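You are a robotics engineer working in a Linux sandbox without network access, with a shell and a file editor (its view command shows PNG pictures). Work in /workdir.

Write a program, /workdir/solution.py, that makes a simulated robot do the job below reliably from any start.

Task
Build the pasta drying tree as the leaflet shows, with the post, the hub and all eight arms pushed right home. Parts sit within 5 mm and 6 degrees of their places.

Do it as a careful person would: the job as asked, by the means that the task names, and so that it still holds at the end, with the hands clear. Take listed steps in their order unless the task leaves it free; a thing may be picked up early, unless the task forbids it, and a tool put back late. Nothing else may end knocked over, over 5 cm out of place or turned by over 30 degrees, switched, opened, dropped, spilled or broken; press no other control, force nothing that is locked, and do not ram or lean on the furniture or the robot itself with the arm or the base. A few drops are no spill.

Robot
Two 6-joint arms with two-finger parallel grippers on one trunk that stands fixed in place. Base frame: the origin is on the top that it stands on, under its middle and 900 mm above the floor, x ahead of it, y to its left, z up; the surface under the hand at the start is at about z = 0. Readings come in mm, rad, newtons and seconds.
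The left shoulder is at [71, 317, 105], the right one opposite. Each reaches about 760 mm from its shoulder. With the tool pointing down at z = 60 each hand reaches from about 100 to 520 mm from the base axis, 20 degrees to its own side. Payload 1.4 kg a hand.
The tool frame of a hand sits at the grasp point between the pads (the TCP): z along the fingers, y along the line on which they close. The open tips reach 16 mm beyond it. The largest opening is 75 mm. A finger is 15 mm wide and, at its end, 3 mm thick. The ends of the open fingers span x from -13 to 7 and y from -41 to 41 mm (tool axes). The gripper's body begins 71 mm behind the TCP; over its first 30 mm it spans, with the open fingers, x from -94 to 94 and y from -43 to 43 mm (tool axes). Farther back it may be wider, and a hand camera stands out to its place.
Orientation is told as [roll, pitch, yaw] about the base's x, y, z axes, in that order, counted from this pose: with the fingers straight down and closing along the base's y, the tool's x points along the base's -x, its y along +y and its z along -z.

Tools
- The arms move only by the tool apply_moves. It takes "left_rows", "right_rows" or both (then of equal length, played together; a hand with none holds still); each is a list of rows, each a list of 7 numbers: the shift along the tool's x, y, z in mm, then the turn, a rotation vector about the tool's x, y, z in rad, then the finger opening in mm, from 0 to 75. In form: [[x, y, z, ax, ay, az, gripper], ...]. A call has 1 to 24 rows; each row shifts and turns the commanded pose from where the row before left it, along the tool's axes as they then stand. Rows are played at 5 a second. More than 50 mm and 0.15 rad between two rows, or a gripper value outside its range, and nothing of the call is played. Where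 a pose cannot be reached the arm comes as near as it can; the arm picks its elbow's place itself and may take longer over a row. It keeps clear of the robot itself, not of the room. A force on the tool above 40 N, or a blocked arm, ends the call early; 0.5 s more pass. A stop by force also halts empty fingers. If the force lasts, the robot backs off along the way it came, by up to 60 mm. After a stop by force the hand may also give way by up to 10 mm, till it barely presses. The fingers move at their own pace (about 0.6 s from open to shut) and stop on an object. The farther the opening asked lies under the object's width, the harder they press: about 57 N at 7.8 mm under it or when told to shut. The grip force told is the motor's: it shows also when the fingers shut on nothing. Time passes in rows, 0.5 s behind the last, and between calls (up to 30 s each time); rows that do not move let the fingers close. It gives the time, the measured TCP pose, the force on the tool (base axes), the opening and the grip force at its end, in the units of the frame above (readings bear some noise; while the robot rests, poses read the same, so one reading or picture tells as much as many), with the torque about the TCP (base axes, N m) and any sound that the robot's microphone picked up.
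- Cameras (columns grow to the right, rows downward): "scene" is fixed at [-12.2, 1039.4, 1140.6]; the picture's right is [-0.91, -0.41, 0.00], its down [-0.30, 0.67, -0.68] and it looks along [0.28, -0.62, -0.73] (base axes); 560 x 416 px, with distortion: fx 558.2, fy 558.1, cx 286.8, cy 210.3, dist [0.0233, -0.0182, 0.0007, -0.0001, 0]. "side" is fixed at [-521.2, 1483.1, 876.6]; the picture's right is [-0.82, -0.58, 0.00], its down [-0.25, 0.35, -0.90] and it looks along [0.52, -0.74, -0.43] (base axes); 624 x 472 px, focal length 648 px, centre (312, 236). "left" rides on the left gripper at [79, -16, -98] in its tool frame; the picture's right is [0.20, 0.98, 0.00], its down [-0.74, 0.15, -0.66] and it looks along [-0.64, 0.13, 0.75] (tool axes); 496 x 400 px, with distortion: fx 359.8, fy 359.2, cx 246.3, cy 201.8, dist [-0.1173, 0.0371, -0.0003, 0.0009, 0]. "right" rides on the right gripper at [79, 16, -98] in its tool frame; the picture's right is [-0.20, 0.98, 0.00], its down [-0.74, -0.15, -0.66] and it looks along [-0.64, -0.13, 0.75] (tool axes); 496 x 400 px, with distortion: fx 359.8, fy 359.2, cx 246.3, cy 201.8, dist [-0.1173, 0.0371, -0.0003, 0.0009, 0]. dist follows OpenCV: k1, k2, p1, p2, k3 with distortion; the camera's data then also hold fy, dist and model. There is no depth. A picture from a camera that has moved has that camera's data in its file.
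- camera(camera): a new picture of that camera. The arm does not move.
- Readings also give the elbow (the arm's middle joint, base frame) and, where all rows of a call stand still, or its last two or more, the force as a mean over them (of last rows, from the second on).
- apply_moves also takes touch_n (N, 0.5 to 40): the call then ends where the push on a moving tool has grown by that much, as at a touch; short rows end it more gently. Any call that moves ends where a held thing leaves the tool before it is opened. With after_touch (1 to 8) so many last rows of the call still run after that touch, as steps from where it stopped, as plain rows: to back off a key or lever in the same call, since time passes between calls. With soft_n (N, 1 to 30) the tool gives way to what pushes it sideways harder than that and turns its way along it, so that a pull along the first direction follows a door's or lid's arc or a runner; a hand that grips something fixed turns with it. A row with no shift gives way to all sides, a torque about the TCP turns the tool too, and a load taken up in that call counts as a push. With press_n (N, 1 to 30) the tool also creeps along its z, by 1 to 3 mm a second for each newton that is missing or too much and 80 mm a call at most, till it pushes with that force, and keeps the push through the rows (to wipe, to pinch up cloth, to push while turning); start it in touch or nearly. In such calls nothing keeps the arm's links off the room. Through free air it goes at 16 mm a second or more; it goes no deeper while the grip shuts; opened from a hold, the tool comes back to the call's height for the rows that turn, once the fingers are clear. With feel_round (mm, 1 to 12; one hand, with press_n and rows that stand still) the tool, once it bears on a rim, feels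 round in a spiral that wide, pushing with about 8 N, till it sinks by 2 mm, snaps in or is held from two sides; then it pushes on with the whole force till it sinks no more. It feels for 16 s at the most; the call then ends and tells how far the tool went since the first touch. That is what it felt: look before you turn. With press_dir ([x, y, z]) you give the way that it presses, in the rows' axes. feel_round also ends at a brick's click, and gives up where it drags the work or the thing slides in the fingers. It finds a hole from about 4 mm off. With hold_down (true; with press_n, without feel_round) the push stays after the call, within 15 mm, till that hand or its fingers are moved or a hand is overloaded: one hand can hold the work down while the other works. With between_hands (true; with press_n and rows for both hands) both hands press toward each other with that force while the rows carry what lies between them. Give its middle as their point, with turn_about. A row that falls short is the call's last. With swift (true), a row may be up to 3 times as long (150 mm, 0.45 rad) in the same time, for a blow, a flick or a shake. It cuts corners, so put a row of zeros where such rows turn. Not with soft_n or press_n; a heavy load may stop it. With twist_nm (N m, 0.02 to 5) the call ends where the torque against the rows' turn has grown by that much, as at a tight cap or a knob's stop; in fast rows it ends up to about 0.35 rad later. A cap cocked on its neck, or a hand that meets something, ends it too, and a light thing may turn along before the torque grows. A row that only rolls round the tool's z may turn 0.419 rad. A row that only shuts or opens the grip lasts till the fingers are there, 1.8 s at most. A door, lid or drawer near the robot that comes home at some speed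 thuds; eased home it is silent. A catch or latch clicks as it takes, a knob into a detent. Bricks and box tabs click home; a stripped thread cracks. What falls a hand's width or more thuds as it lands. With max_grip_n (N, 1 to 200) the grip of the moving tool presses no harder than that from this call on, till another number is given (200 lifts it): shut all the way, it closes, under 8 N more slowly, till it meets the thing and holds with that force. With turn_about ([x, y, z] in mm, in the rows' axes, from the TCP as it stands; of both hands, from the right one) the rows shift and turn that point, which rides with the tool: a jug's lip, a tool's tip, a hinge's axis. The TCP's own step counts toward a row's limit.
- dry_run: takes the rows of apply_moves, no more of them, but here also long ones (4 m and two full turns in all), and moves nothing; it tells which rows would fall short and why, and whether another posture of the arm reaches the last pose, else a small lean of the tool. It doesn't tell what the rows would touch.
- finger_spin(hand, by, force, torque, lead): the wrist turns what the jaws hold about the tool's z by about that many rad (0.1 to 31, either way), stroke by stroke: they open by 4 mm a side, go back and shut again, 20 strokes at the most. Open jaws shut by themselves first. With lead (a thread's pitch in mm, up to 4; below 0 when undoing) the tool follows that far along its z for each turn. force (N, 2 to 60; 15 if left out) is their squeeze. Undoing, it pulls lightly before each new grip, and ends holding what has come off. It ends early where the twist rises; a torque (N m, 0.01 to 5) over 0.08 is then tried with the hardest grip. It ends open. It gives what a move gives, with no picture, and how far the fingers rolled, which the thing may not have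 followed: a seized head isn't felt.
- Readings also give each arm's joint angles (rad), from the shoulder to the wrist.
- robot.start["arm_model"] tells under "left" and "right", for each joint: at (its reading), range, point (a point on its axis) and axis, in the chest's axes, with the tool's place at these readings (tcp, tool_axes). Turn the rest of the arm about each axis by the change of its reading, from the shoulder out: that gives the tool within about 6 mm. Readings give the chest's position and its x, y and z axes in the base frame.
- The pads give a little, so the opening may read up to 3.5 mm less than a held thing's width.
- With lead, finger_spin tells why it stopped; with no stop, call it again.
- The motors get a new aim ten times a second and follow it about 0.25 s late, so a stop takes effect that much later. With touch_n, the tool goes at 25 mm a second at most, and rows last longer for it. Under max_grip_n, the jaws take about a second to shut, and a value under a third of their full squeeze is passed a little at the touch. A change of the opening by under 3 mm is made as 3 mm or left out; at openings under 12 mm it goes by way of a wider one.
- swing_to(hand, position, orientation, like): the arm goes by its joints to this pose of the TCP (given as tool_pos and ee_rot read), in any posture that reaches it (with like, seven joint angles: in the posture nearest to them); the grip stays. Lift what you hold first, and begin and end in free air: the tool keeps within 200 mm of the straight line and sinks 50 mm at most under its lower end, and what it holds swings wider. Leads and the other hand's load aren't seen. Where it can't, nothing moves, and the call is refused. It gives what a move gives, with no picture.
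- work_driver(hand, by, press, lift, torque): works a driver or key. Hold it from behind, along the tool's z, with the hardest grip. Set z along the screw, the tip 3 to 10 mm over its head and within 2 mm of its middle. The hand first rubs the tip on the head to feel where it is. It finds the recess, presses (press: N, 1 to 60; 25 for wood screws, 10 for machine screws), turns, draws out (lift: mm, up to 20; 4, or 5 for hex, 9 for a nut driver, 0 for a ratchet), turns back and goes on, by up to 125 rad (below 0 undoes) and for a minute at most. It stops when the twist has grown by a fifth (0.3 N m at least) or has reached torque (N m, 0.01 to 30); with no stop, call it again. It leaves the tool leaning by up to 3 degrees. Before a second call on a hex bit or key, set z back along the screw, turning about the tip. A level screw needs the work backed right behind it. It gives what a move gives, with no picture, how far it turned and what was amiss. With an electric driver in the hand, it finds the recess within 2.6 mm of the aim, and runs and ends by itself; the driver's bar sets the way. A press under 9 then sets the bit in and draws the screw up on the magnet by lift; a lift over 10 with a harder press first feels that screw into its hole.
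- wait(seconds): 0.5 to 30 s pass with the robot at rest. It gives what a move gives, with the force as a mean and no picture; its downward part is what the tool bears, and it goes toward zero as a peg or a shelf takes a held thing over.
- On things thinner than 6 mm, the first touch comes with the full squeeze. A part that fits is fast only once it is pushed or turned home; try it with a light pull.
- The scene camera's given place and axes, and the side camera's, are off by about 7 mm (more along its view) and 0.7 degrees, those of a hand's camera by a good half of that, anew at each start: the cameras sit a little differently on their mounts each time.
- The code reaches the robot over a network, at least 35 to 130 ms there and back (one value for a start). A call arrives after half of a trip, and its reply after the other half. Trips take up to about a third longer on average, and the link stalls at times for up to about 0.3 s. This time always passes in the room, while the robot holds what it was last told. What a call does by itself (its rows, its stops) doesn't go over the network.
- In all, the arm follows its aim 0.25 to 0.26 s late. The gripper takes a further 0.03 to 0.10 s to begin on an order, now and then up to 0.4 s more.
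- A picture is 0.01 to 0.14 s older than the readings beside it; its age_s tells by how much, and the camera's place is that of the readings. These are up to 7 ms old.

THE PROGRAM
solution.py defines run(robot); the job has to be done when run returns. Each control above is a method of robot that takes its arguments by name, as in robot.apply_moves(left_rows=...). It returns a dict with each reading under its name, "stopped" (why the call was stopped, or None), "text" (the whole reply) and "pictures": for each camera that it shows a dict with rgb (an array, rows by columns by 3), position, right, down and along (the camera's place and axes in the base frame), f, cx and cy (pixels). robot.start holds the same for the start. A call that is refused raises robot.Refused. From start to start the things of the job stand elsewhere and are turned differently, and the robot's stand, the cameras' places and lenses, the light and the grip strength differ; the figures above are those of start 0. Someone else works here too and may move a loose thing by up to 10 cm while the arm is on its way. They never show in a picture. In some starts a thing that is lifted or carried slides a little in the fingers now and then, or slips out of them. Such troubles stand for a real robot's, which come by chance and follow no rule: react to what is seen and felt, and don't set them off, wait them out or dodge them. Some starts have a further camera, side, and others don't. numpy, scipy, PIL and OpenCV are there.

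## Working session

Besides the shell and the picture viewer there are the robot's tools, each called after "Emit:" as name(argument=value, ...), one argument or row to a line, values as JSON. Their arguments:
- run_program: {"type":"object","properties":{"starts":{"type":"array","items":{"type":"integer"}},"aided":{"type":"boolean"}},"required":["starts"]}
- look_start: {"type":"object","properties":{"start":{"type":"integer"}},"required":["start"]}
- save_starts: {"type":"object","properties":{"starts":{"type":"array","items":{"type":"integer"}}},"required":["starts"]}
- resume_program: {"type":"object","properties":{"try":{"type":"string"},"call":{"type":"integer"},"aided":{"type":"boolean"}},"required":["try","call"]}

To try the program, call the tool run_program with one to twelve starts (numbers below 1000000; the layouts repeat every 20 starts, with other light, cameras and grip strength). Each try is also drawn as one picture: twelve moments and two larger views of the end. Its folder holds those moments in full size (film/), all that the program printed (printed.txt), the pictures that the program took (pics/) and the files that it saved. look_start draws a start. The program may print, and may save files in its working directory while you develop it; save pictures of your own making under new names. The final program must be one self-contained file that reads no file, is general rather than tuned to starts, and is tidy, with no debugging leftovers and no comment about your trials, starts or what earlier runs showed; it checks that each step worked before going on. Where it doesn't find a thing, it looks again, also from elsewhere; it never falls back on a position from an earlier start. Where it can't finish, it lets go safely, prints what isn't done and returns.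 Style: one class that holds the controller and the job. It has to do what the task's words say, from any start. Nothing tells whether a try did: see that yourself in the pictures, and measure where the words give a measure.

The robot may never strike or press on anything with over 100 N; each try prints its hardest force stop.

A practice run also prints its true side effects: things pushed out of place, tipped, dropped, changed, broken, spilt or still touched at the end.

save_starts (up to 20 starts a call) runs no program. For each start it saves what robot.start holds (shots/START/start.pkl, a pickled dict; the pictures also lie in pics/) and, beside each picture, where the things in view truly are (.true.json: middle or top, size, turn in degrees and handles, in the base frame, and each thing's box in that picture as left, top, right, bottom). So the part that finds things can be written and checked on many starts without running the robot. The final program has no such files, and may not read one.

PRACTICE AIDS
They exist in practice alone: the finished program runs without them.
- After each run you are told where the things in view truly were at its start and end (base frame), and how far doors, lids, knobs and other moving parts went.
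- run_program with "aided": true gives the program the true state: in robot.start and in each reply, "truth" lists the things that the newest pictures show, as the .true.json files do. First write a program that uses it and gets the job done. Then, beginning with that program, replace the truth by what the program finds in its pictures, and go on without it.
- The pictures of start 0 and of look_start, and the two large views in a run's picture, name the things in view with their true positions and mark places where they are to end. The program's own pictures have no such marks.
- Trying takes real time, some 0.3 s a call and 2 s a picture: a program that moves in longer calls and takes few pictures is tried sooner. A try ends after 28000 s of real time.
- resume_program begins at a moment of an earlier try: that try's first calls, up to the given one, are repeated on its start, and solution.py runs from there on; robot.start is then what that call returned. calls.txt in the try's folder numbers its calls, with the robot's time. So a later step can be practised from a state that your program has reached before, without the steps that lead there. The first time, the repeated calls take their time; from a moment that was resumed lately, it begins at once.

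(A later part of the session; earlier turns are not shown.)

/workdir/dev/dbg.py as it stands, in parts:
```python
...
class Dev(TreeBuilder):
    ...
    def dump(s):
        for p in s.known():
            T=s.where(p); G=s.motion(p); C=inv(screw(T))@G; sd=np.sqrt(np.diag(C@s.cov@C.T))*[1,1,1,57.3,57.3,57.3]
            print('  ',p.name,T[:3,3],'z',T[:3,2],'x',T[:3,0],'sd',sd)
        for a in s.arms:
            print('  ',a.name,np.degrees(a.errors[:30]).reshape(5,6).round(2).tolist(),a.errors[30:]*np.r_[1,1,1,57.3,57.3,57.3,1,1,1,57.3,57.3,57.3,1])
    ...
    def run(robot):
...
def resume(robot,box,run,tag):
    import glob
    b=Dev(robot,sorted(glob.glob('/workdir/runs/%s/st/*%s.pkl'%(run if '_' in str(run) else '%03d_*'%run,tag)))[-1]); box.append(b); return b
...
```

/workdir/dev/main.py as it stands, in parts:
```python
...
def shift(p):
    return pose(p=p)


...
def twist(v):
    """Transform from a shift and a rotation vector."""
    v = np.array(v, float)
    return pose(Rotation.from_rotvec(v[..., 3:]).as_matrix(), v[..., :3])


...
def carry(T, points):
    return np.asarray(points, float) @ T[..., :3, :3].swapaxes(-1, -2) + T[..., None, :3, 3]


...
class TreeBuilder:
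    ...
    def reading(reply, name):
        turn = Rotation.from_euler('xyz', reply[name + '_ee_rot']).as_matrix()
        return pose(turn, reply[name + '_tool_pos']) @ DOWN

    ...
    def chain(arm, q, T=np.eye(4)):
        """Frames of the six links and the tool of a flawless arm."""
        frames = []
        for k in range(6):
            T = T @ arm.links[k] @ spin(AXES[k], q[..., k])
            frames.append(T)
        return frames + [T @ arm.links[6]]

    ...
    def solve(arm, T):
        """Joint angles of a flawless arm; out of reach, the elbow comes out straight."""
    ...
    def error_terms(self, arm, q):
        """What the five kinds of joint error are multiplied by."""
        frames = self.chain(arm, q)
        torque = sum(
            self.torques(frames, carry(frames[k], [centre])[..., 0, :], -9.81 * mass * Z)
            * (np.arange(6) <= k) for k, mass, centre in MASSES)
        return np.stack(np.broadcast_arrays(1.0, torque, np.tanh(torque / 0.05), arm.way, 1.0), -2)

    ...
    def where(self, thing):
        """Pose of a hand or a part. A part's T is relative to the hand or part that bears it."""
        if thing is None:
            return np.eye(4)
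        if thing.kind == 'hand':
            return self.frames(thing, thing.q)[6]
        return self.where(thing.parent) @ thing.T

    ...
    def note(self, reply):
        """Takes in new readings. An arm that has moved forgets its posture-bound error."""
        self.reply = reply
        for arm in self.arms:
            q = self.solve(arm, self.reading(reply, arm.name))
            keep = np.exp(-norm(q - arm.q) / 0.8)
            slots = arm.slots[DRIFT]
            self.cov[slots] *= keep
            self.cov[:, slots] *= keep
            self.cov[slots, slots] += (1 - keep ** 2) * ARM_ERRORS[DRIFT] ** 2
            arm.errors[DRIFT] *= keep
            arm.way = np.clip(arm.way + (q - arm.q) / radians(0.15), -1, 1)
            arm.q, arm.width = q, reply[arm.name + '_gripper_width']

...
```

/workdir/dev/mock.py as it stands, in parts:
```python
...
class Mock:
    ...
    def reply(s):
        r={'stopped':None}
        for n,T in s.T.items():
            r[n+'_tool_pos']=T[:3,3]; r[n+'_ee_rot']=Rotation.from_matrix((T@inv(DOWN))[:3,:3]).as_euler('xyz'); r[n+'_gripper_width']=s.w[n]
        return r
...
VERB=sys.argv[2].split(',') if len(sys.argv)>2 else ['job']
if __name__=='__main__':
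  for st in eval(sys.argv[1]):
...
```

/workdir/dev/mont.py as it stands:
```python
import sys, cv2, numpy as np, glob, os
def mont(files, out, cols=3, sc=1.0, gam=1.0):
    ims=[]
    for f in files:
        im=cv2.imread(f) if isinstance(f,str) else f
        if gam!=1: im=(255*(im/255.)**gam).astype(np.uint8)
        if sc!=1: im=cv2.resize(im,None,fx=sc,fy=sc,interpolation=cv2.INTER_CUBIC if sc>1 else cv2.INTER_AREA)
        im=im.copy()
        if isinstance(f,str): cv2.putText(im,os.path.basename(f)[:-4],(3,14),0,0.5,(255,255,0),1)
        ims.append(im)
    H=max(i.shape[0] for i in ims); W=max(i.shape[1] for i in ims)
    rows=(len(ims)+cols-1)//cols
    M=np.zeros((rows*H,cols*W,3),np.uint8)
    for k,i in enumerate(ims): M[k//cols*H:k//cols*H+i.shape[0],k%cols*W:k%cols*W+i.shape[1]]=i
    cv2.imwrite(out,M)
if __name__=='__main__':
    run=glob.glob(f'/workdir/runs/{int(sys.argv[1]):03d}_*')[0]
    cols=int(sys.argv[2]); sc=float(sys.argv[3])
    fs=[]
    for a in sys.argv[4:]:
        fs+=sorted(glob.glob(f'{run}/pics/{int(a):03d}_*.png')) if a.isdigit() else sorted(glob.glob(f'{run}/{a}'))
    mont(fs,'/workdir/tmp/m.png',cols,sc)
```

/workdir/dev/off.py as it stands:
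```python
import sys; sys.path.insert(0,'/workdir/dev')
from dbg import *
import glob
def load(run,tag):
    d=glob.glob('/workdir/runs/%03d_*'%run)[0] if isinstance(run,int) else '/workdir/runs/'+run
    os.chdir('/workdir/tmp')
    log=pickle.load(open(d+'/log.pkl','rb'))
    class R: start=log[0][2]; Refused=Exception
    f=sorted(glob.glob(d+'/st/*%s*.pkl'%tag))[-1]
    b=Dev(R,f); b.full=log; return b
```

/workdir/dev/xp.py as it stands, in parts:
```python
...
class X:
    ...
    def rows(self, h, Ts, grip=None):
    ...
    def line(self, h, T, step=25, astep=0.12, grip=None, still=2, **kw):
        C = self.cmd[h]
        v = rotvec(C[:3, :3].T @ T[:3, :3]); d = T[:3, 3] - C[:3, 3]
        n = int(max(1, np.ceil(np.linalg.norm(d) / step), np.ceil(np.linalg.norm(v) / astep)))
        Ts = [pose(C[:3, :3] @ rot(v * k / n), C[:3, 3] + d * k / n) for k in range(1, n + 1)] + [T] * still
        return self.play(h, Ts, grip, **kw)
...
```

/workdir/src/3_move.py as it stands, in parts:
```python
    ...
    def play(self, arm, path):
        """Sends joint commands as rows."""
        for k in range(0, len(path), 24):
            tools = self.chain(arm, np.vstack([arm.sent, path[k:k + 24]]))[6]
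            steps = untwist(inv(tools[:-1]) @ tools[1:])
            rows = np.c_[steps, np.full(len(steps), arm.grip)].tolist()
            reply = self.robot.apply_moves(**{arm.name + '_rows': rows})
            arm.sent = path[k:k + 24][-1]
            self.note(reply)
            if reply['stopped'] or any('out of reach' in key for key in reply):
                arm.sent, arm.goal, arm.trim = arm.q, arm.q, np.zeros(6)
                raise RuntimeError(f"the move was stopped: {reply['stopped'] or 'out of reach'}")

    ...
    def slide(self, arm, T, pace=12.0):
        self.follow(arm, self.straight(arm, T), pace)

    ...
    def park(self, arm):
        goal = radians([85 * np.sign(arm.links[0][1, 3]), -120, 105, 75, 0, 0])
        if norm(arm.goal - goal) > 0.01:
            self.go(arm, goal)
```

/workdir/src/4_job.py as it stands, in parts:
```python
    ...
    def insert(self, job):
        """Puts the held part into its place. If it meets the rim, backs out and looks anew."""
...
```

```bash
cd /workdir; sed -i 's|run=glob.glob(f./workdir/runs/{int(sys.argv\[1\]):03d}_\*.)\[0\]|a=sys.argv[1].split("_"); run=glob.glob(f"/workdir/runs/{int(a[0]):03d}_"+("start"+a[1] if len(a)>1 else "*"))[0]|' dev/mont.py; python dev/mont.py 24_8 3 0.62 'ov/003[568].jpg' 'ov/004[02].jpg' 'ov/0070.jpg'
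```

```text
(no output)
```

View /workdir/tmp/m.png

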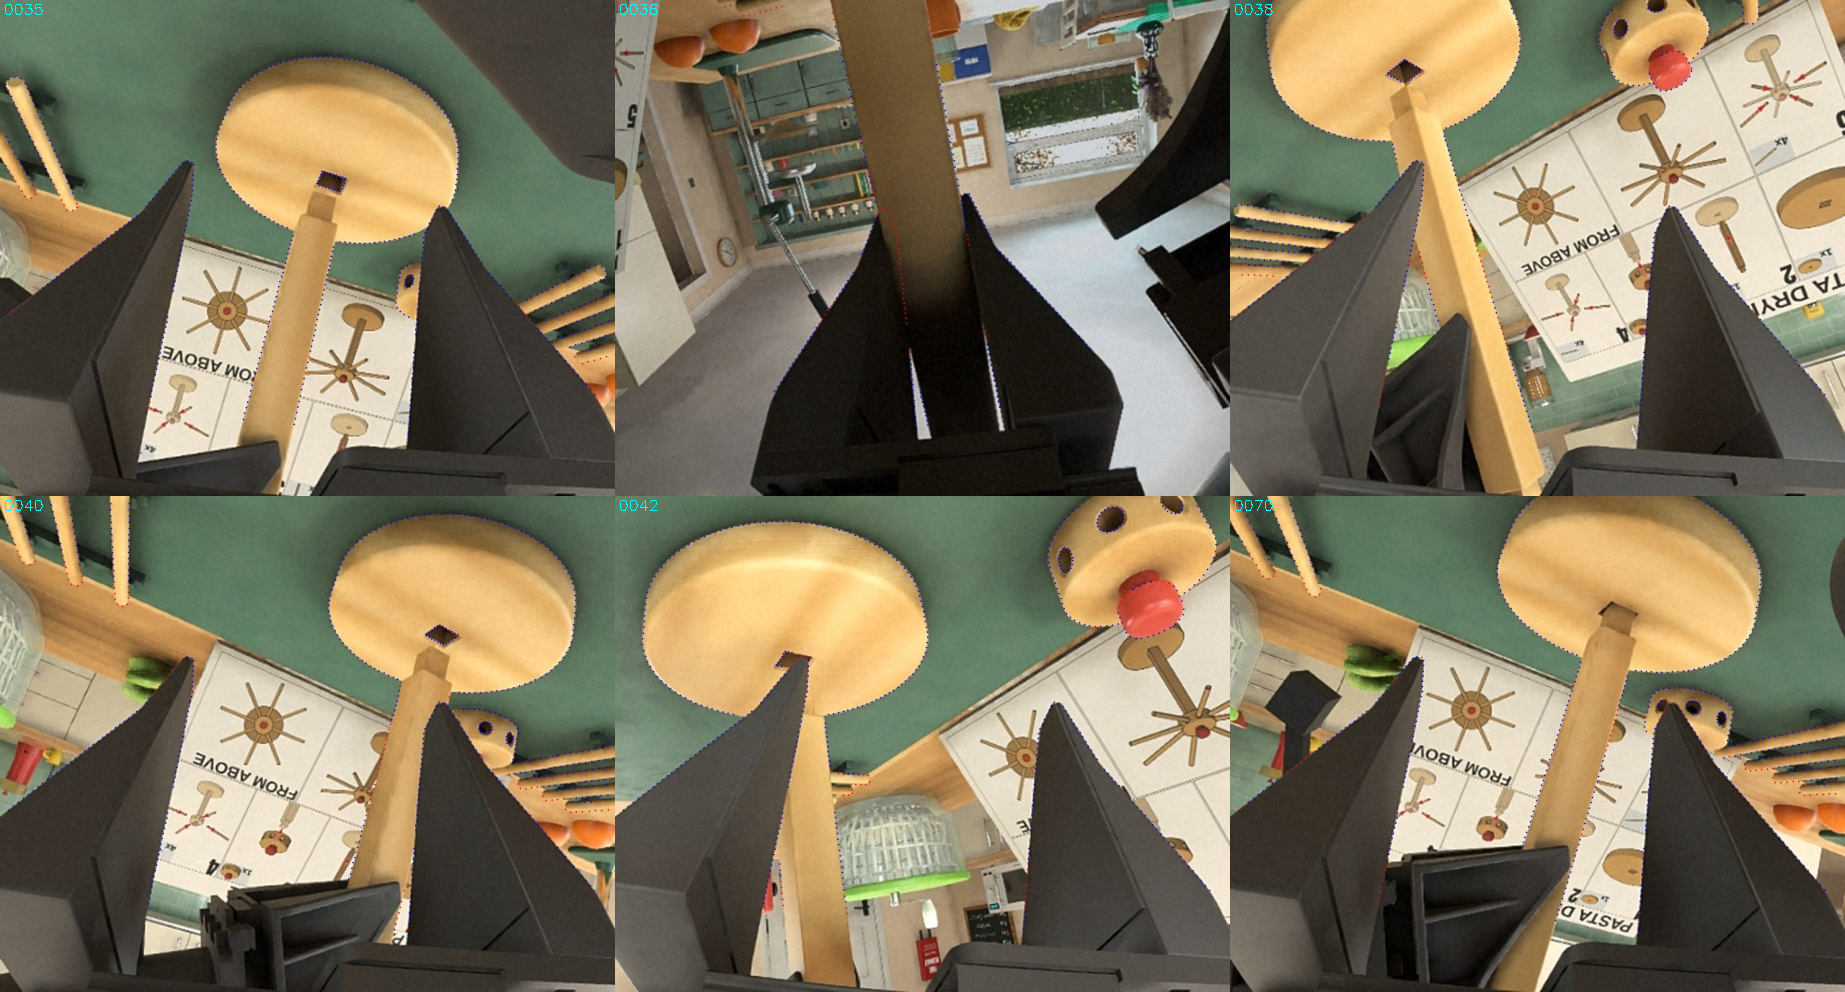

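```bash
cd /workdir; python - <<'E'
f='dev/off.py'; s=open(f).read()
s=s.replace("if isinstance(run,int) else '/workdir/runs/'+run","if isinstance(run,int) else '/workdir/runs/%03d_start%s'%(int(run.split('_')[0]),run.split('_')[1])")
s=s.replace("f=sorted(glob.glob(d+'/st/*%s*.pkl'%tag))[-1]","f=sorted(glob.glob(d+'/st/%04d*.pkl'%tag if isinstance(tag,int) else d+'/st/*%s*.pkl'%tag))[-1]")
s+='''
def track(b,a,n0,n1,tip=np.zeros(3),frame=np.eye(3)):
    """commanded and read motion of a tool point over calls n0..n1 of the log"""
    cmd=b.chain(a,a.sent)[6]; off=0
    P0=carry(b.reading(b.full[n0][2],a.name),[tip])[0]
    for n in range(n0+1,n1+1):
        name,kw,r=b.full[n]
        if a.name+'_rows' not in kw: continue
        for row in kw[a.name+'_rows']: cmd=cmd@twist(row[:6])
        T=b.reading(r,a.name)
        print(n,len(kw[a.name+'_rows']),'cmd',(carry(cmd,[tip])[0]-P0)@frame,'read',(carry(T,[tip])[0]-P0)@frame,'dq',np.degrees(b.solve(a,T)-b.solve(a,cmd)),'F',r[a.name+'_contact_force'])
'''
open(f,'w').write(s)
E
cd dev; python - <<'E'
from off import *
b=load('24_8',56); a=b.right; tip=carry(b.post.T,[[0,0,-130]])[0]; print(tip)
track(b,a,56,97,tip)
b=load('24_1',165 if 0 else 156); 
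import glob; print(sorted(os.listdir('/workdir/runs/024_start1/st'))[55:75])
E
```

```text
Traceback (most recent call last):
  File "<stdin>", line 2, in <module>
  File "/workdir/dev/off.py", line 9, in load
    f=sorted(glob.glob(d+'/st/%04d*.pkl'%tag if isinstance(tag,int) else d+'/st/*%s*.pkl'%tag))[-1]
      ~~~~~~~~~~~~~~~~~~~~~~~~~~~~~~~~~~~~~~~~~~~~~~~~~~~~~~~~~~~~~~~~~~~~~~~~~~~~~~~~~~~~~~~~~^^^^
IndexError: list index out of range
```

```bash
cd /workdir/dev; ls ../runs/024_start8/st | head -45 | tr '\n' ' '; ls ../runs/024_start1/st | sed -n 55,80p | tr '\n' ' '; python - <<'E'
from off import *
b=load('24_8',57); a=b.right; tip=carry(b.post.T,[[0,0,-130]])[0]; print(tip)
track(b,a,57,97,tip)
E
```

```text
0003.pkl 0006.pkl 0008.pkl 0011.pkl 0014.pkl 0016.pkl 0018.pkl 0021job.pkl 0024.pkl 0026.pkl 0031.pkl 0034.pkl 0035.pkl 0037.pkl 0039.pkl 0041.pkl 0043.pkl 0045.pkl 0047job.pkl 0050.pkl 0051.pkl 0053.pkl 0055.pkl 0057.pkl 0062.pkl 0063.pkl 0069.pkl 0072.pkl 0073.pkl 0075.pkl 0077.pkl 0081.pkl 0082.pkl 0092.pkl 0096.pkl 0100.pkl 0101.pkl 0103.pkl 0105.pkl 0107.pkl 0109.pkl 0111.pkl 0115.pkl 0116.pkl 0117job.pkl 0151.pkl 0154.pkl 0155.pkl 0156job.pkl 0159.pkl 0166.pkl 0168.pkl 0173.pkl 0177.pkl 0178.pkl 0180.pkl 0183.pkl 0184.pkl 0188.pkl 0192.pkl 0195.pkl 0196.pkl 0199.pkl 0202.pkl 0203.pkl 0210.pkl 0214.pkl 0216.pkl 0219.pkl 0220.pkl 0222.pkl [143.6   -1.08  69.77]
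59 5 cmd [ -0.89   4.89 -13.74] read [ -2.33  -1.09 -17.69] dq [-0.16  0.11 -0.25  1.35 -0.22  0.4 ] F [1.2, 1.3, 0.7]
60 2 cmd [ -0.28   7.63 -10.92] read [ -2.02   2.09 -15.98] dq [-0.11  0.2  -0.19  1.22 -0.26  0.42] F [0.0, -0.8, -2.0]
61 2 cmd [ 0.39  8.37 -9.53] read [ -2.09   2.04 -15.49] dq [-0.05  0.3  -0.36  1.57 -0.36  0.47] F [-0.7, -1.3, -2.5]
62 2 cmd [ 0.91  9.07 -8.62] read [ -1.13   4.01 -15.19] dq [ 0.04  0.24  0.05  0.95 -0.55  0.46] F [0.3, 0.3, -1.0]
65 3 cmd [  0.4    9.17 -12.16] read [ -0.86   5.44 -15.4 ] dq [ 0.02  0.16 -0.29  1.01 -0.42  0.31] F [0.7, 0.7, 0.3]
66 2 cmd [  0.88   7.92 -13.94] read [ -0.03   5.03 -16.83] dq [ 0.01  0.24 -0.39  0.95 -0.22  0.07] F [0.1, 1.4, -1.1]
67 2 cmd [  0.84   6.85 -15.23] read [ -0.     3.23 -18.79] dq [-0.02  0.14 -0.12  0.83 -0.24  0.08] F [0.4, 1.6, -1.0]
68 3 cmd [  0.84   6.85 -19.35] read [ -0.79   2.84 -23.04] dq [ 0.03  0.27 -0.48  1.3  -0.13 -0.05] F [0.6, 0.6, 0.0]
69 3 cmd [  1.09   7.05 -24.65] read [  0.64   6.62 -23.94] dq [-0.    0.17 -0.61  0.66  0.    0.08] F [1.2, 1.5, 3.1]
71 8 cmd [ 1.95  9.85 -0.31] read [ 1.29  7.84 -3.55] dq [-0.01  0.3  -0.28  0.64 -0.1   0.08] F [-1.0, -1.8, -1.6]
79 4 cmd [  2.03   9.13 -10.85] read [ -0.08   5.39 -13.51] dq [-0.09  0.14 -0.32  1.08  0.32 -0.04] F [-0.7, -0.8, -0.7]
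80 2 cmd [  2.66   9.83 -11.15] read [  1.24   5.8  -13.82] dq [ 0.    0.11 -0.35  1.19 -0.09 -0.08] F [-2.3, -3.9, -2.1]
81 2 cmd [  1.29  10.67 -11.19] read [  0.93   5.9  -14.02] dq [-0.08  0.14 -0.45  1.37 -0.12 -0.17] F [-1.0, -1.2, -0.8]
84 3 cmd [  1.    11.28 -15.73] read [ -0.14   6.19 -18.42] dq [-0.07  0.05 -0.35  1.4  -0.06 -0.12] F [1.0, 1.1, -0.1]
85 2 cmd [  1.12  11.87 -15.71] read [ -0.11   5.87 -18.55] dq [-0.09  0.07 -0.51  1.73 -0.05 -0.17] F [-0.1, 0.6, 0.0]
86 2 cmd [  1.11  12.56 -15.71] read [ -0.11   5.87 -18.65] dq [-0.11  0.05 -0.56  1.92 -0.05 -0.2 ] F [0.6, -0.2, 0.1]
87 2 cmd [  1.15  13.27 -15.61] read [ -0.16   6.46 -19.45] dq [-0.09  0.16 -0.62  1.99 -0.14 -0.16] F [-1.1, -3.1, -1.6]
88 2 cmd [  0.86  13.77 -14.99] read [ -0.98   6.57 -19.35] dq [-0.04  0.18 -0.65  2.14 -0.17 -0.18] F [-1.3, -1.7, -0.3]
89 2 cmd [  1.01  14.24 -14.35] read [ -0.56   8.26 -18.37] dq [ 0.03  0.1  -0.39  1.66 -0.32 -0.12] F [2.7, 3.0, -0.2]
90 2 cmd [  0.84  13.76 -13.91] read [ -0.56   8.36 -18.27] dq [ 0.09  0.13 -0.31  1.48 -0.48 -0.09] F [0.9, 0.4, -2.0]
91 3 cmd [  0.73  13.38 -18.37] read [ -1.02   8.44 -20.87] dq [ 0.04  0.29 -0.97  1.98 -0.2  -0.1 ] F [0.9, 0.4, -0.2]
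92 3 cmd [  1.56  12.7  -24.48] read [  0.51  11.71 -23.96] dq [ 0.02  0.11 -0.55  0.75 -0.04  0.16] F [1.8, 1.4, 3.6]
94 3 cmd [  1.74  10.29 -30.42] read [  2.03  14.57 -25.46] dq [-0.    0.19 -0.77 -0.17  0.34  0.13] F [-0.3, 0.9, 0.0]
95 4 cmd [  1.37   7.01 -39.91] read [  2.05   9.55 -36.33] dq [-0.03  0.16 -0.71  0.14  0.24 -0.01] F [1.2, 2.0, 0.3]
96 3 cmd [  0.65   5.81 -45.9 ] read [  1.57   8.76 -41.87] dq [-0.01  0.15 -0.74  0.11  0.17 -0.03] F [-1.0, -1.9, 1.6]
```

```bash
cd /workdir/dev; cat > fr1.py <<'E'
from off import *
import matplotlib; matplotlib.use('Agg')
E
python -c "import matplotlib" 2>&1; cat > fr1.py <<'E'
from off import *
def data(run):
    b=load(run,'job'); out={}
    for a in b.arms:
        cmd=b.reading(b.full[0][2],a.name); q=b.solve(a,cmd); rows=[]; qc=q
        for n,(name,kw,r) in enumerate(b.full[1:],1):
            if a.name+'_rows' not in kw: continue
            path=[qc]
            for row in kw[a.name+'_rows']: cmd=cmd@twist(row[:6]); path.append(b.solve(a,cmd))
            q1=b.solve(a,b.reading(r,a.name)); qc=path[-1]
            if r['stopped'] or any('out of reach' in k for k in r): break
            rest=sum(not np.any(np.abs(x[:6])>1e-6) for x in kw[a.name+'_rows'])
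            rows.append(dict(n=n,q0=q,q1=q1,path=np.array(path),tau=b.error_terms(a,q1)[1],rest=rest,w=r[a.name+'_gripper_width'])); q=q1
        out[a.name]=rows
    return out
def plot(panels,f='/workdir/tmp/m.png',W=300,H=260,cols=6):
    ims=[]
    for title,sets in panels:
        im=np.full((H,W,3),255,np.uint8); P=np.vstack([np.c_[x,y] for x,y,c in sets if len(x)]); lo,hi=np.percentile(P,0.5,0),np.percentile(P,99.5,0); lo,hi=lo-.08*(hi-lo)-1e-6,hi+.08*(hi-lo)+1e-6
        g=lambda p:(int((p[0]-lo[0])/(hi[0]-lo[0])*W),int(H-(p[1]-lo[1])/(hi[1]-lo[1])*H))
        cv2.line(im,g((lo[0],0)),g((hi[0],0)),(190,190,190)); cv2.line(im,g((0,lo[1])),g((0,hi[1])),(190,190,190))
        for x,y,c in sets:
            for p in zip(x,y): cv2.circle(im,g(p),1,c,-1)
        cv2.putText(im,'%s x%.1f..%.1f y%.2f..%.2f'%(title,lo[0],hi[0],lo[1],hi[1]),(2,12),0,.4,(0,0,0)); cv2.rectangle(im,(0,0),(W-1,H-1),(0,0,0)); ims.append(im)
    while len(ims)%cols: ims.append(ims[0]*0)
    cv2.imwrite(f,np.vstack([np.hstack(ims[k:k+cols]) for k in range(0,len(ims),cols)]))
if __name__=='__main__':
  panels=[]
  for run in ('24_1','24_8'):
    for name,R in data(run).items():
        lag=np.degrees([r['path'][-1]-r['q1'] for r in R]); tau=np.array([r['tau'] for r in R]); mv=np.degrees([r['q1']-r['q0'] for r in R])
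        mono=np.array([(np.diff(r['path'],axis=0)*np.sign(r['q1']-r['q0'])>-1e-5).all(0) for r in R])
        for j in range(6):
            up=mono[:,j]&(mv[:,j]>.25); dn=mono[:,j]&(mv[:,j]<-.25); st=abs(mv[:,j])<.03
            panels.append((run+name[0]+str(j),[(tau[st,j],lag[st,j],(150,220,150)),(tau[up,j],lag[up,j],(0,0,255)),(tau[dn,j],lag[dn,j],(255,0,0))]))
  plot(panels)
E
python fr1.py
```

```text
Traceback (most recent call last):
  File "<string>", line 1, in <module>
    import matplotlib
ModuleNotFoundError: No module named 'matplotlib'
```

View /workdir/tmp/m.png

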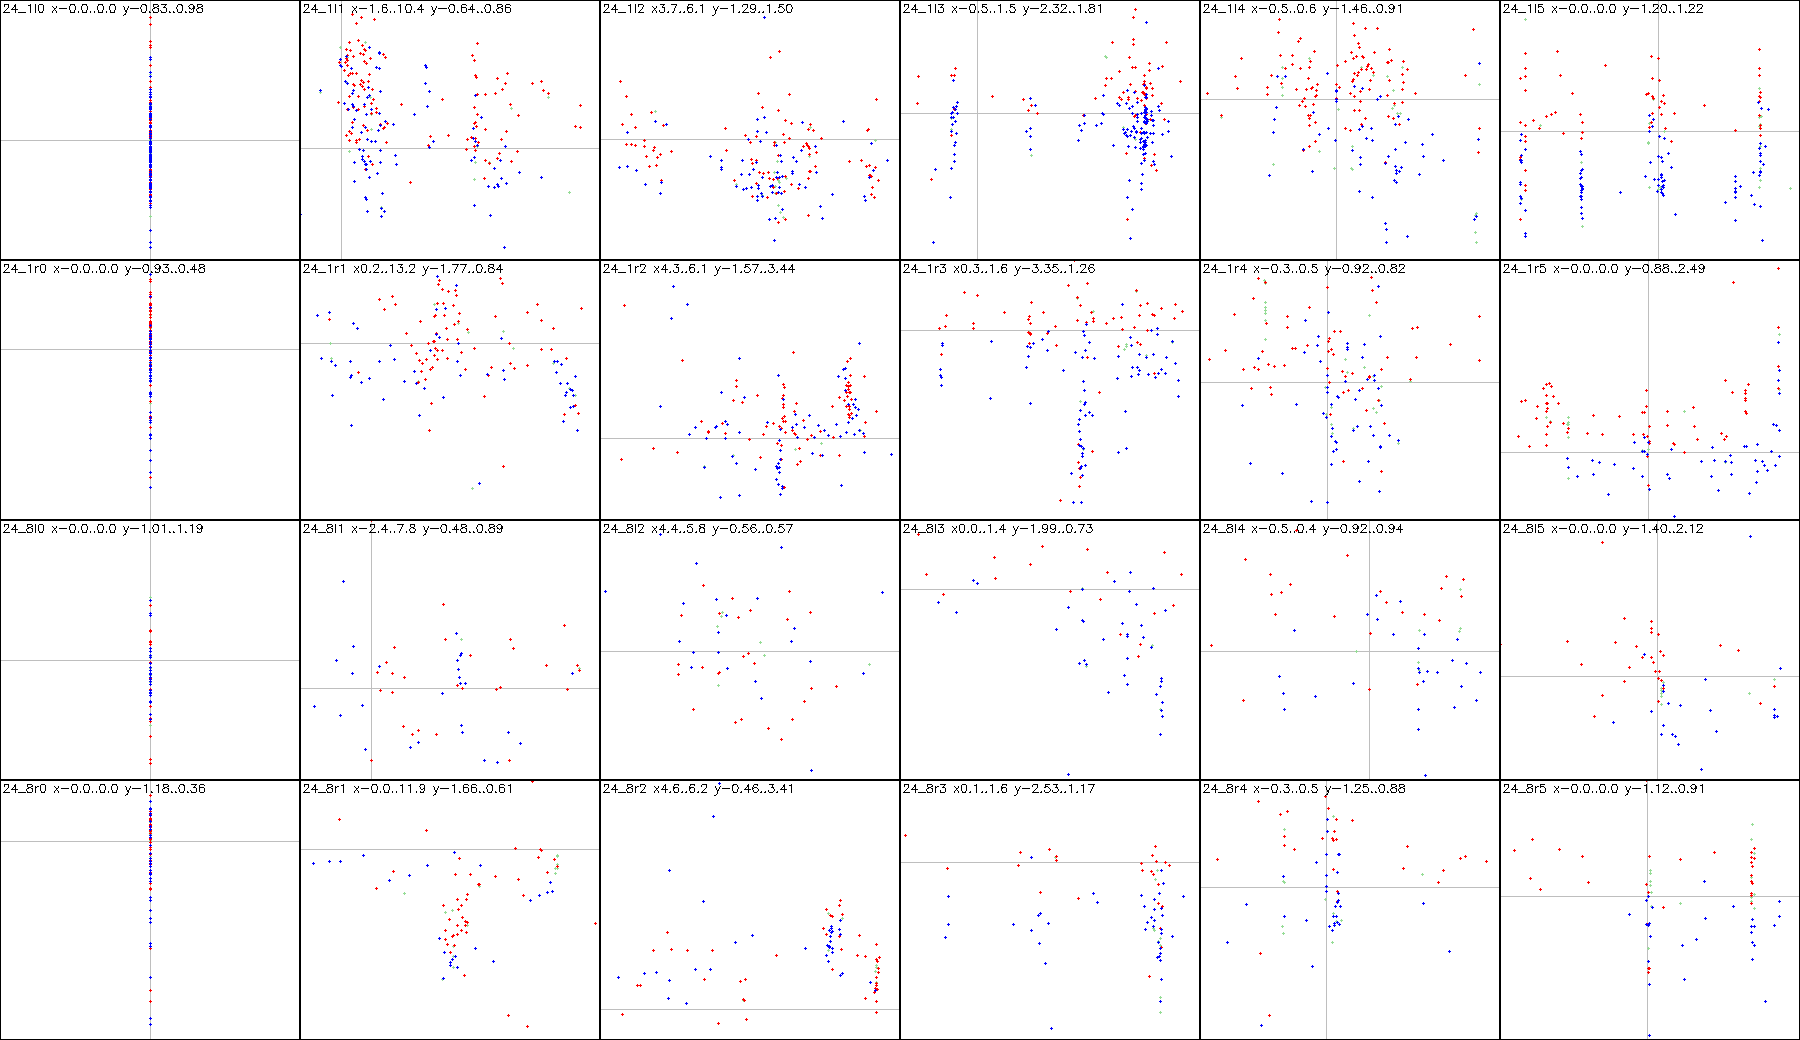

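```bash
cd /workdir/dev; cat > fr2.py <<'E'
from fr1 import *
b=load('24_1','job'); panels=[]
for name,R in data('24_1').items():
    a=b.left if name=='left' else b.right
    n=np.array([r['n'] for r in R]); C=b.chain(a,np.array([r['path'][-1] for r in R]))[6]; M=b.chain(a,np.array([r['q1'] for r in R]))[6]
    d=np.c_[(C-M)[:,:3,3],np.degrees(Rotation.from_matrix(C[:,:3,:3]@M[:,:3,:3].swapaxes(1,2)).as_rotvec())]
    lag=np.degrees([r['path'][-1]-r['q1'] for r in R]); mv=np.degrees([r['q1']-r['q0'] for r in R])
    for j in range(6): panels.append((name[0]+'xyzabc'[j],[(n,d[:,j],(0,0,0))]))
    for j in range(6):
        up=mv[:,j]>.15; dn=mv[:,j]<-.15; st=~up&~dn
        panels.append((name[0]+str(j),[(n[st],lag[st,j],(150,220,150)),(n[up],lag[up,j],(0,0,255)),(n[dn],lag[dn,j],(255,0,0))]))
plot(panels)
r=b.full[200][2]; print(r['text']); 
for n in (165,166,167): print(b.full[n][0],np.round(list(b.full[n][1].values())[0],3) if b.full[n][0]!='camera' else '')
E
python fr2.py
```

```text
taken
apply_moves [[ 0.  0. -0.  0. -0.  0. 42.]
 [ 0.  0. -0.  0. -0.  0. 42.]
 [ 0.  0. -0.  0. -0.  0. 42.]
 [ 0.  0. -0.  0. -0.  0. 42.]]
apply_moves [[ -6.69 -22.6   12.02   0.07  -0.01   0.1   42.  ]
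 [ -6.21 -23.28  12.37   0.07  -0.01   0.1   42.  ]
 [ -5.7  -23.48  12.49   0.07  -0.01   0.1   42.  ]
 [ -5.23 -23.56  12.55   0.06  -0.01   0.09  42.  ]
 [ -4.83 -23.62  12.59   0.06  -0.01   0.09  42.  ]
 [ -4.5  -23.68  12.62   0.06  -0.01   0.09  42.  ]
 [ -4.21 -23.71  12.63   0.06  -0.01   0.09  42.  ]
 [ -3.97 -23.79  12.66   0.06  -0.01   0.08  42.  ]
 [ -3.77 -23.77  12.63   0.06  -0.01   0.08  42.  ]
 [ -3.61 -23.83  12.64   0.06  -0.01   0.08  42.  ]
 [ -3.49 -23.86  12.62   0.06  -0.01   0.08  42.  ]
 [ -3.4  -23.87  12.58   0.06  -0.01   0.08  42.  ]
 [ -3.34 -23.91  12.56   0.06  -0.01   0.07  42.  ]
 [ -3.31 -23.95  12.53   0.06  -0.01   0.07  42.  ]
 [ -0.     0.    -0.    -0.    -0.     0.    42.  ]
 [ -0.     0.    -0.    -0.    -0.     0.    42.  ]]
camera 
```

View /workdir/tmp/m.png

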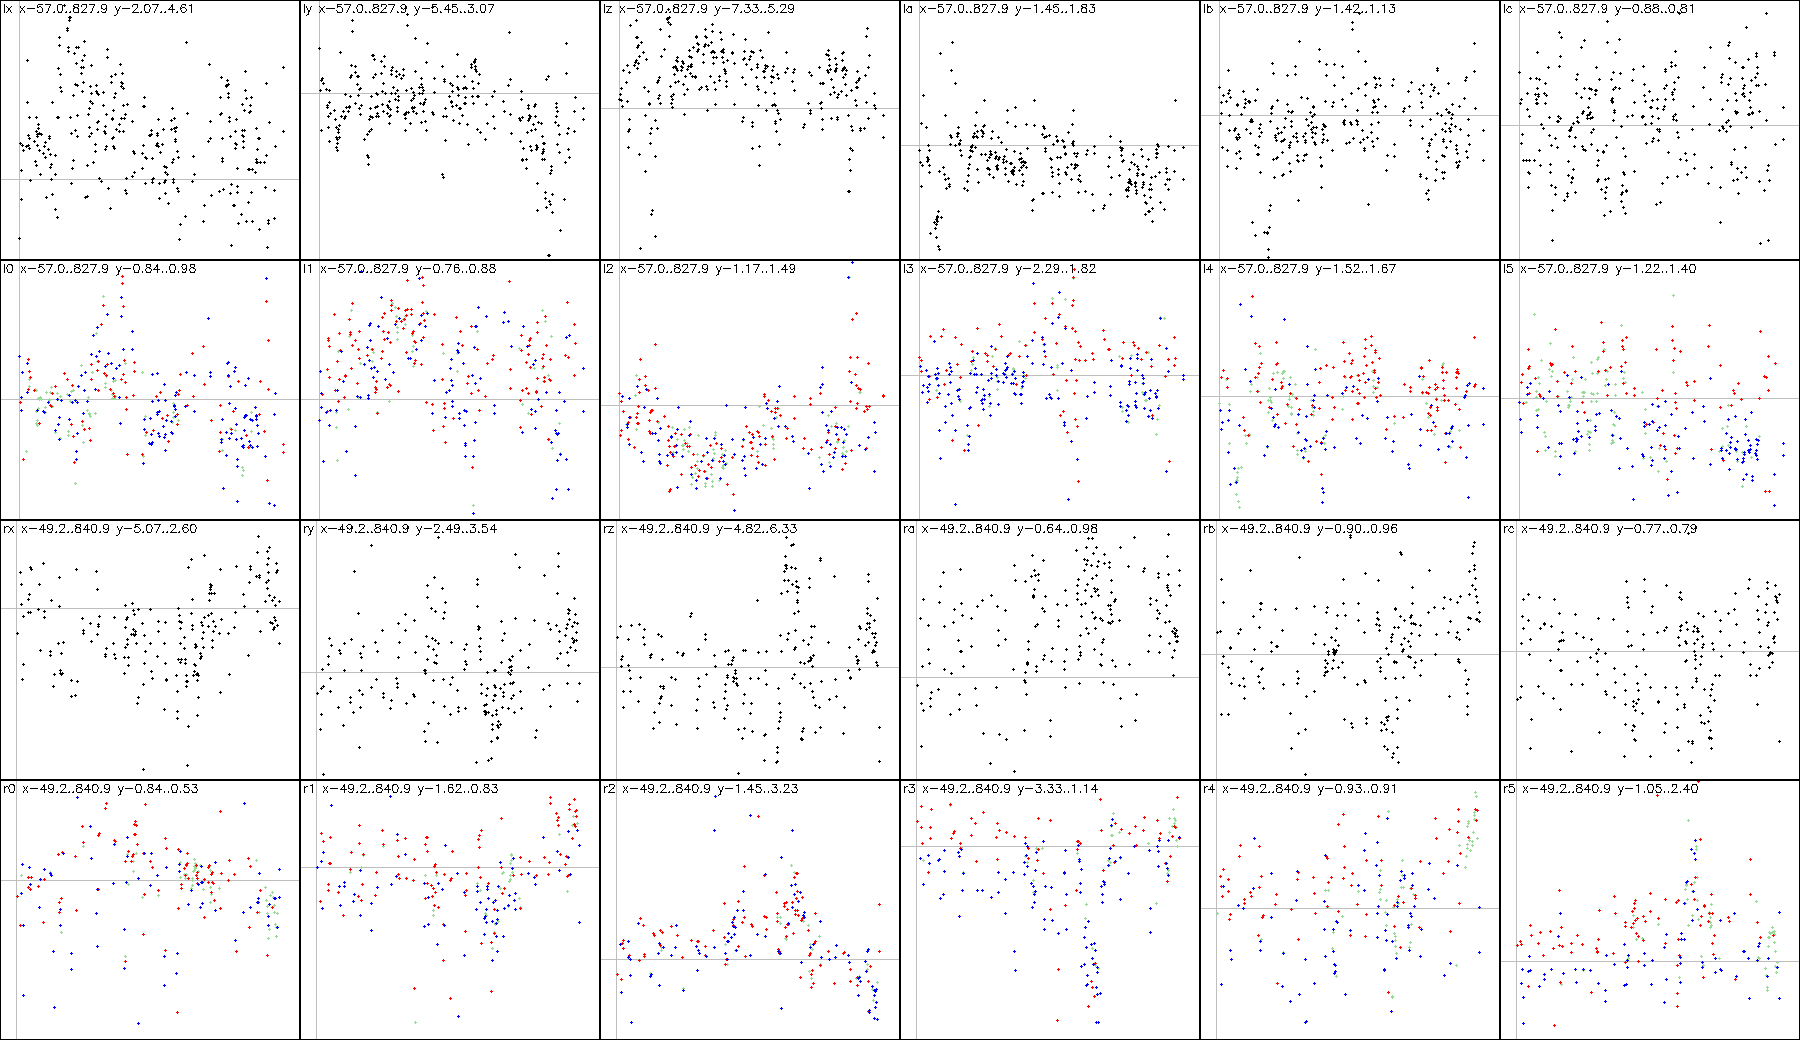

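```bash
cd /workdir; cat > solution.py <<'E'
import sys; sys.path.insert(0,'/workdir/dev')
from dbg import *
@guard
def run(robot,box):
    b=resume(robot,box,'024_start8','0057'); a=b.right
    b.park(b.left)
    b.slide(a,shift([0,-60,70])@b.where(a))
    print(b.reply['text'])
    c0=a.sent.copy(); out=[]
    def step(path,tag):
        b.play(a,np.array(path)); out.append((tag,a.sent.copy(),a.q.copy(),b.reply['right_joint angles']))
    for x in np.r_[np.arange(0,2.01,.2),np.arange(1.8,-2.01,-.2),np.arange(-1.8,.01,.2)]:
        step([c0+radians(x)]*2,'small')
    for x in (1,2,1,0,-1,-2,-1,0):
        step(list(np.linspace(a.sent,c0+radians(x),4)[1:])+[c0+radians(x)],'ramp')
    for k in range(8):
        c=c0+radians(b.rng.uniform(-1,1,6))
        amp=radians([.2,.25,.3,1.1,.6,.6])
        step([c]*2,'plain')
        step([c+amp*f for f in (1,-1,.85,-.7,.55,-.4,0,0)] if k%2 else [c+amp*f for f in (1,1,-.9,-.9,.75,.75,-.6,-.6,.45,.45,-.3,-.3,0,0)],'dither%d'%(k%2))
    pickle.dump((c0,out),open('fr.pkl','wb'))
E
```

```text
(no output)
```

Emit:
resume_program(
  try="024_start8",
  call=57,
  aided=true,
)

```text
start 8: the program ran to its end; ended at 260 s after 67 calls; force stops 0; side effects: drier post is still touched; picture: runs/025_start8/film.png
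truly, at the start (base frame, mm): drying tree post middle [310.0, 120.0, 20.0], turned -90.0 degrees; drying tree hub middle [404.0, 416.0, 38.0], turned 28.0 degrees; drying arm middle [370.0, 494.0, 24.0], turned -90.0 degrees; drying arm middle [370.0, 538.0, 24.0], turned -90.0 degrees; drying arm middle [370.0, 582.0, 24.0], turned -90.0 degrees; drying arm middle [370.0, 626.0, 24.0], turned -90.0 degrees; drying arm middle [370.0, 44.0, 24.0], turned -90.0 degrees; drying arm middle [370.0, 0.0, 24.0], turned -90.0 degrees; drying arm middle [370.0, -44.0, 24.0], turned -90.0 degrees; drying arm middle [370.0, -88.0, 24.0], turned -90.0 degrees; pasta dough piece middle [270.0, -310.0, 8.0], turned 100.0 degrees; salad spinner lid middle [608.0, -170.0, 143.0], turned to -0.0 degrees (shut 0.0, open 100.0); spinner basket middle [610.0, -170.0, 57.0], turned to 0.0 degrees (shut 0.0, open 360.0); salad spinner middle [619.0, -170.0, 70.0], turned -90.0 degrees; salad spinner crank middle [657.0, -170.0, 184.0], turned to 0.0 degrees (shut 0.0, open 360.0); bean cup middle [239.0, 849.0, 35.0], turned 120.0 degrees
truly, at the end (base frame, mm): drying tree post middle [274.0, 209.0, 259.0], turned -178.0 degrees; drying tree hub middle [404.0, 416.0, 38.0], turned 28.0 degrees; drying arm middle [370.0, 494.0, 24.0], turned -90.0 degrees; drying arm middle [370.0, 538.0, 24.0], turned -90.0 degrees; drying arm middle [370.0, 582.0, 24.0], turned -90.0 degrees; drying arm middle [370.0, 626.0, 24.0], turned -90.0 degrees; drying arm middle [370.0, 44.0, 24.0], turned -90.0 degrees; drying arm middle [370.0, 0.0, 24.0], turned -90.0 degrees; drying arm middle [370.0, -44.0, 24.0], turned -90.0 degrees; drying arm middle [370.0, -88.0, 24.0], turned -90.0 degrees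; drying tree foot middle [275.0, 270.0, 21.0], turned -90.0 degrees; green pastry board middle [315.0, 270.0, 12.0], turned -90.0 degrees; bean cup middle [239.0, 849.0, 35.0], turned 120.0 degrees; drying tree leaflet middle [590.0, 350.0, 133.0], turned -90.0 degrees
truly, parts that move: salad spinner lid turns from 0 (shut) to 100 (open) degrees: -0 at the start, -0 to -0 on the way, -0 at the end; spinner basket turns from 0 (shut) to 360 (open) degrees: 0 at the start, 0 to 0 on the way, 0 at the end; salad spinner crank turns from 0 (shut) to 360 (open) degrees: 0 at the start, 0 to 0 on the way, 0 at the end
real 60 s, cpu 1 s
```

```bash
cd /workdir/dev; head -30 ../runs/025_start8/out.txt | cut -c1-200; cat > fr3.py <<'E'
from fr1 import *
c0,out=pickle.load(open('/workdir/runs/025_start8/fr.pkl','rb'))
S=[o for o in out if o[0]=='small']; R=[o for o in out if o[0]=='ramp']
panels=[]
for j in range(6):
    f=lambda S:(np.degrees([o[1][j]-c0[j] for o in S]),np.degrees([o[2][j]-o[1][j] for o in S]))
    x,y=f(S); panels.append((str(j),[(x[:11],y[:11],(0,0,255)),(x[11:31],y[11:31],(255,0,0)),(x[31:],y[31:],(0,0,255)),(*f(R),(0,160,0))]))
plot(panels,W=500,H=350,cols=3)
for o in out:
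    if o[0]!='small': print(o[0],np.degrees(o[1]-c0),np.degrees(o[2]-o[1]))
E
python fr3.py
```

```text
time_s: 177.2
left_tool_pos: [77.6, 511.9, 168.1]
left_ee_rot: [0.004, -0.519, 1.487]
left_contact_force: [-0.2, -0.8, -0.2]
left_wrist_torque: [-0.04, 0.02, 0.04]
left_gripper_width: 74.9
left_finger_force: 0.0
left_joint angles: [-1.485, -0.524, 0.0, 2.073, 1.072, 1.576, 0.002]
left_elbow: [50.0, 189.1, 334.0]
right_tool_pos: [277.3, 202.8, 285.8]
right_ee_rot: [0.002, -1.18, 1.599]
right_contact_force: [-0.2, 2.1, -1.1]
right_wrist_torque: [0.03, -0.04, -0.01]
right_gripper_width: 23.4
right_finger_force: 51.7
right_joint angles: [1.026, 0.387, 0.0, 1.129, 0.51, 1.044, -0.241]
right_elbow: [121.9, -196.9, 348.9]
right joints allow a turn about the tool's z of: [2.269, -1.745]
chest position: [-0.0, 0.1, 105.0]
chest axes: [[1.0, 0.0, 0.0], [0.0, 1.0, 0.0], [0.0, 0.0, 1.0]]
ramp [1. 1. 1. 1. 1. 1.] [-0.14  0.24 -0.67  1.04 -0.46 -0.51]
ramp [2. 2. 2. 2. 2. 2.] [-0.12 -0.06 -0.26  0.98 -0.45 -0.49]
ramp [1. 1. 1. 1. 1. 1.] [ 0.15  0.25 -0.11  0.79 -0.1   0.17]
ramp [0. 0. 0. 0. 0. 0.] [ 0.11  0.24 -0.12  1.15 -0.16  0.16]
ramp [-1. -1. -1. -1. -1. -1.] [ 0.05  0.21  0.33  0.58 -0.06  0.3 ]
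ramp [-2. -2. -2. -2. -2. -2.] [-0.04  0.6  -0.78  1.5   0.19  0.14]
ramp [-1. -1. -1. -1. -1. -1.] [ 0.02  0.46 -1.23  1.44 -0.49 -0.23]
ramp [0. 0. 0. 0. 0. 0.] [ 0.01  0.11 -0.38  0.86 -0.7  -0.16]
plain [ 0.3   0.18 -0.65 -0.76  0.69  0.28] [ 0.01  0.36 -0.76  1.75 -0.61 -0.32]
dither0 [ 0.3   0.18 -0.65 -0.76  0.69  0.28] [-0.03  0.16  0.3   0.68 -0.15 -0.1 ]
plain [ 0.14 -0.71 -0.02  0.89 -0.02 -0.54] [ 0.16  0.42 -0.47  0.71 -0.33  0.22]
dither1 [ 0.14 -0.71 -0.02  0.89 -0.02 -0.54] [ 0.05  0.11  0.08  0.8  -0.12 -0.04]
plain [-0.27 -0.98 -0.81 -0.01  0.43 -0.22] [ 0.14  0.48 -0.81  1.64 -0.48 -0.37]
dither0 [-0.27 -0.98 -0.81 -0.01  0.43 -0.22] [ 0.06 -0.02  0.38  0.5  -0.19  0.11]
plain [ 0.43  0.33 -0.24 -0.77  0.45  0.47] [ 0.02 -0.09  0.15  0.66 -0.19 -0.09]
dither1 [ 0.43  0.33 -0.24 -0.77  0.45  0.47] [ 0.08  0.3   0.02  0.87 -0.17 -0.02]
plain [-0.14  0.23  0.65  0.51  0.15 -0.75] [ 0.13  0.28 -0.23  0.44  0.06  0.13]
dither0 [-0.14  0.23  0.65  0.51  0.15 -0.75] [-0.16  0.13 -0.05  0.74 -0.   -0.24]
plain [-0.85 -0.4   0.83 -0.32 -0.59  0.4 ] [-0.02  0.27 -0.07  1.2   0.06 -0.27]
dither1 [-0.85 -0.4   0.83 -0.32 -0.59  0.4 ] [-0.05  0.32 -0.54  0.95 -0.15 -0.08]
plain [ 0.94  0.03  0.13  0.29 -0.66 -0.3 ] [-0.31 -0.02 -0.03  0.5   0.14  0.25]
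dither0 [ 0.94  0.03  0.13  0.29 -0.66 -0.3 ] [ 0.1   0.48 -0.86  0.99 -0.28  0.04]
plain [ 0.28 -0.15 -0.27 -0.62  0.11 -0.49] [ 0.19  0.54 -0.88  1.61 -0.61 -0.03]
dither1 [ 0.28 -0.15 -0.27 -0.62  0.11 -0.49] [ 0.2  -0.    0.03  0.53 -0.42  0.01]
```

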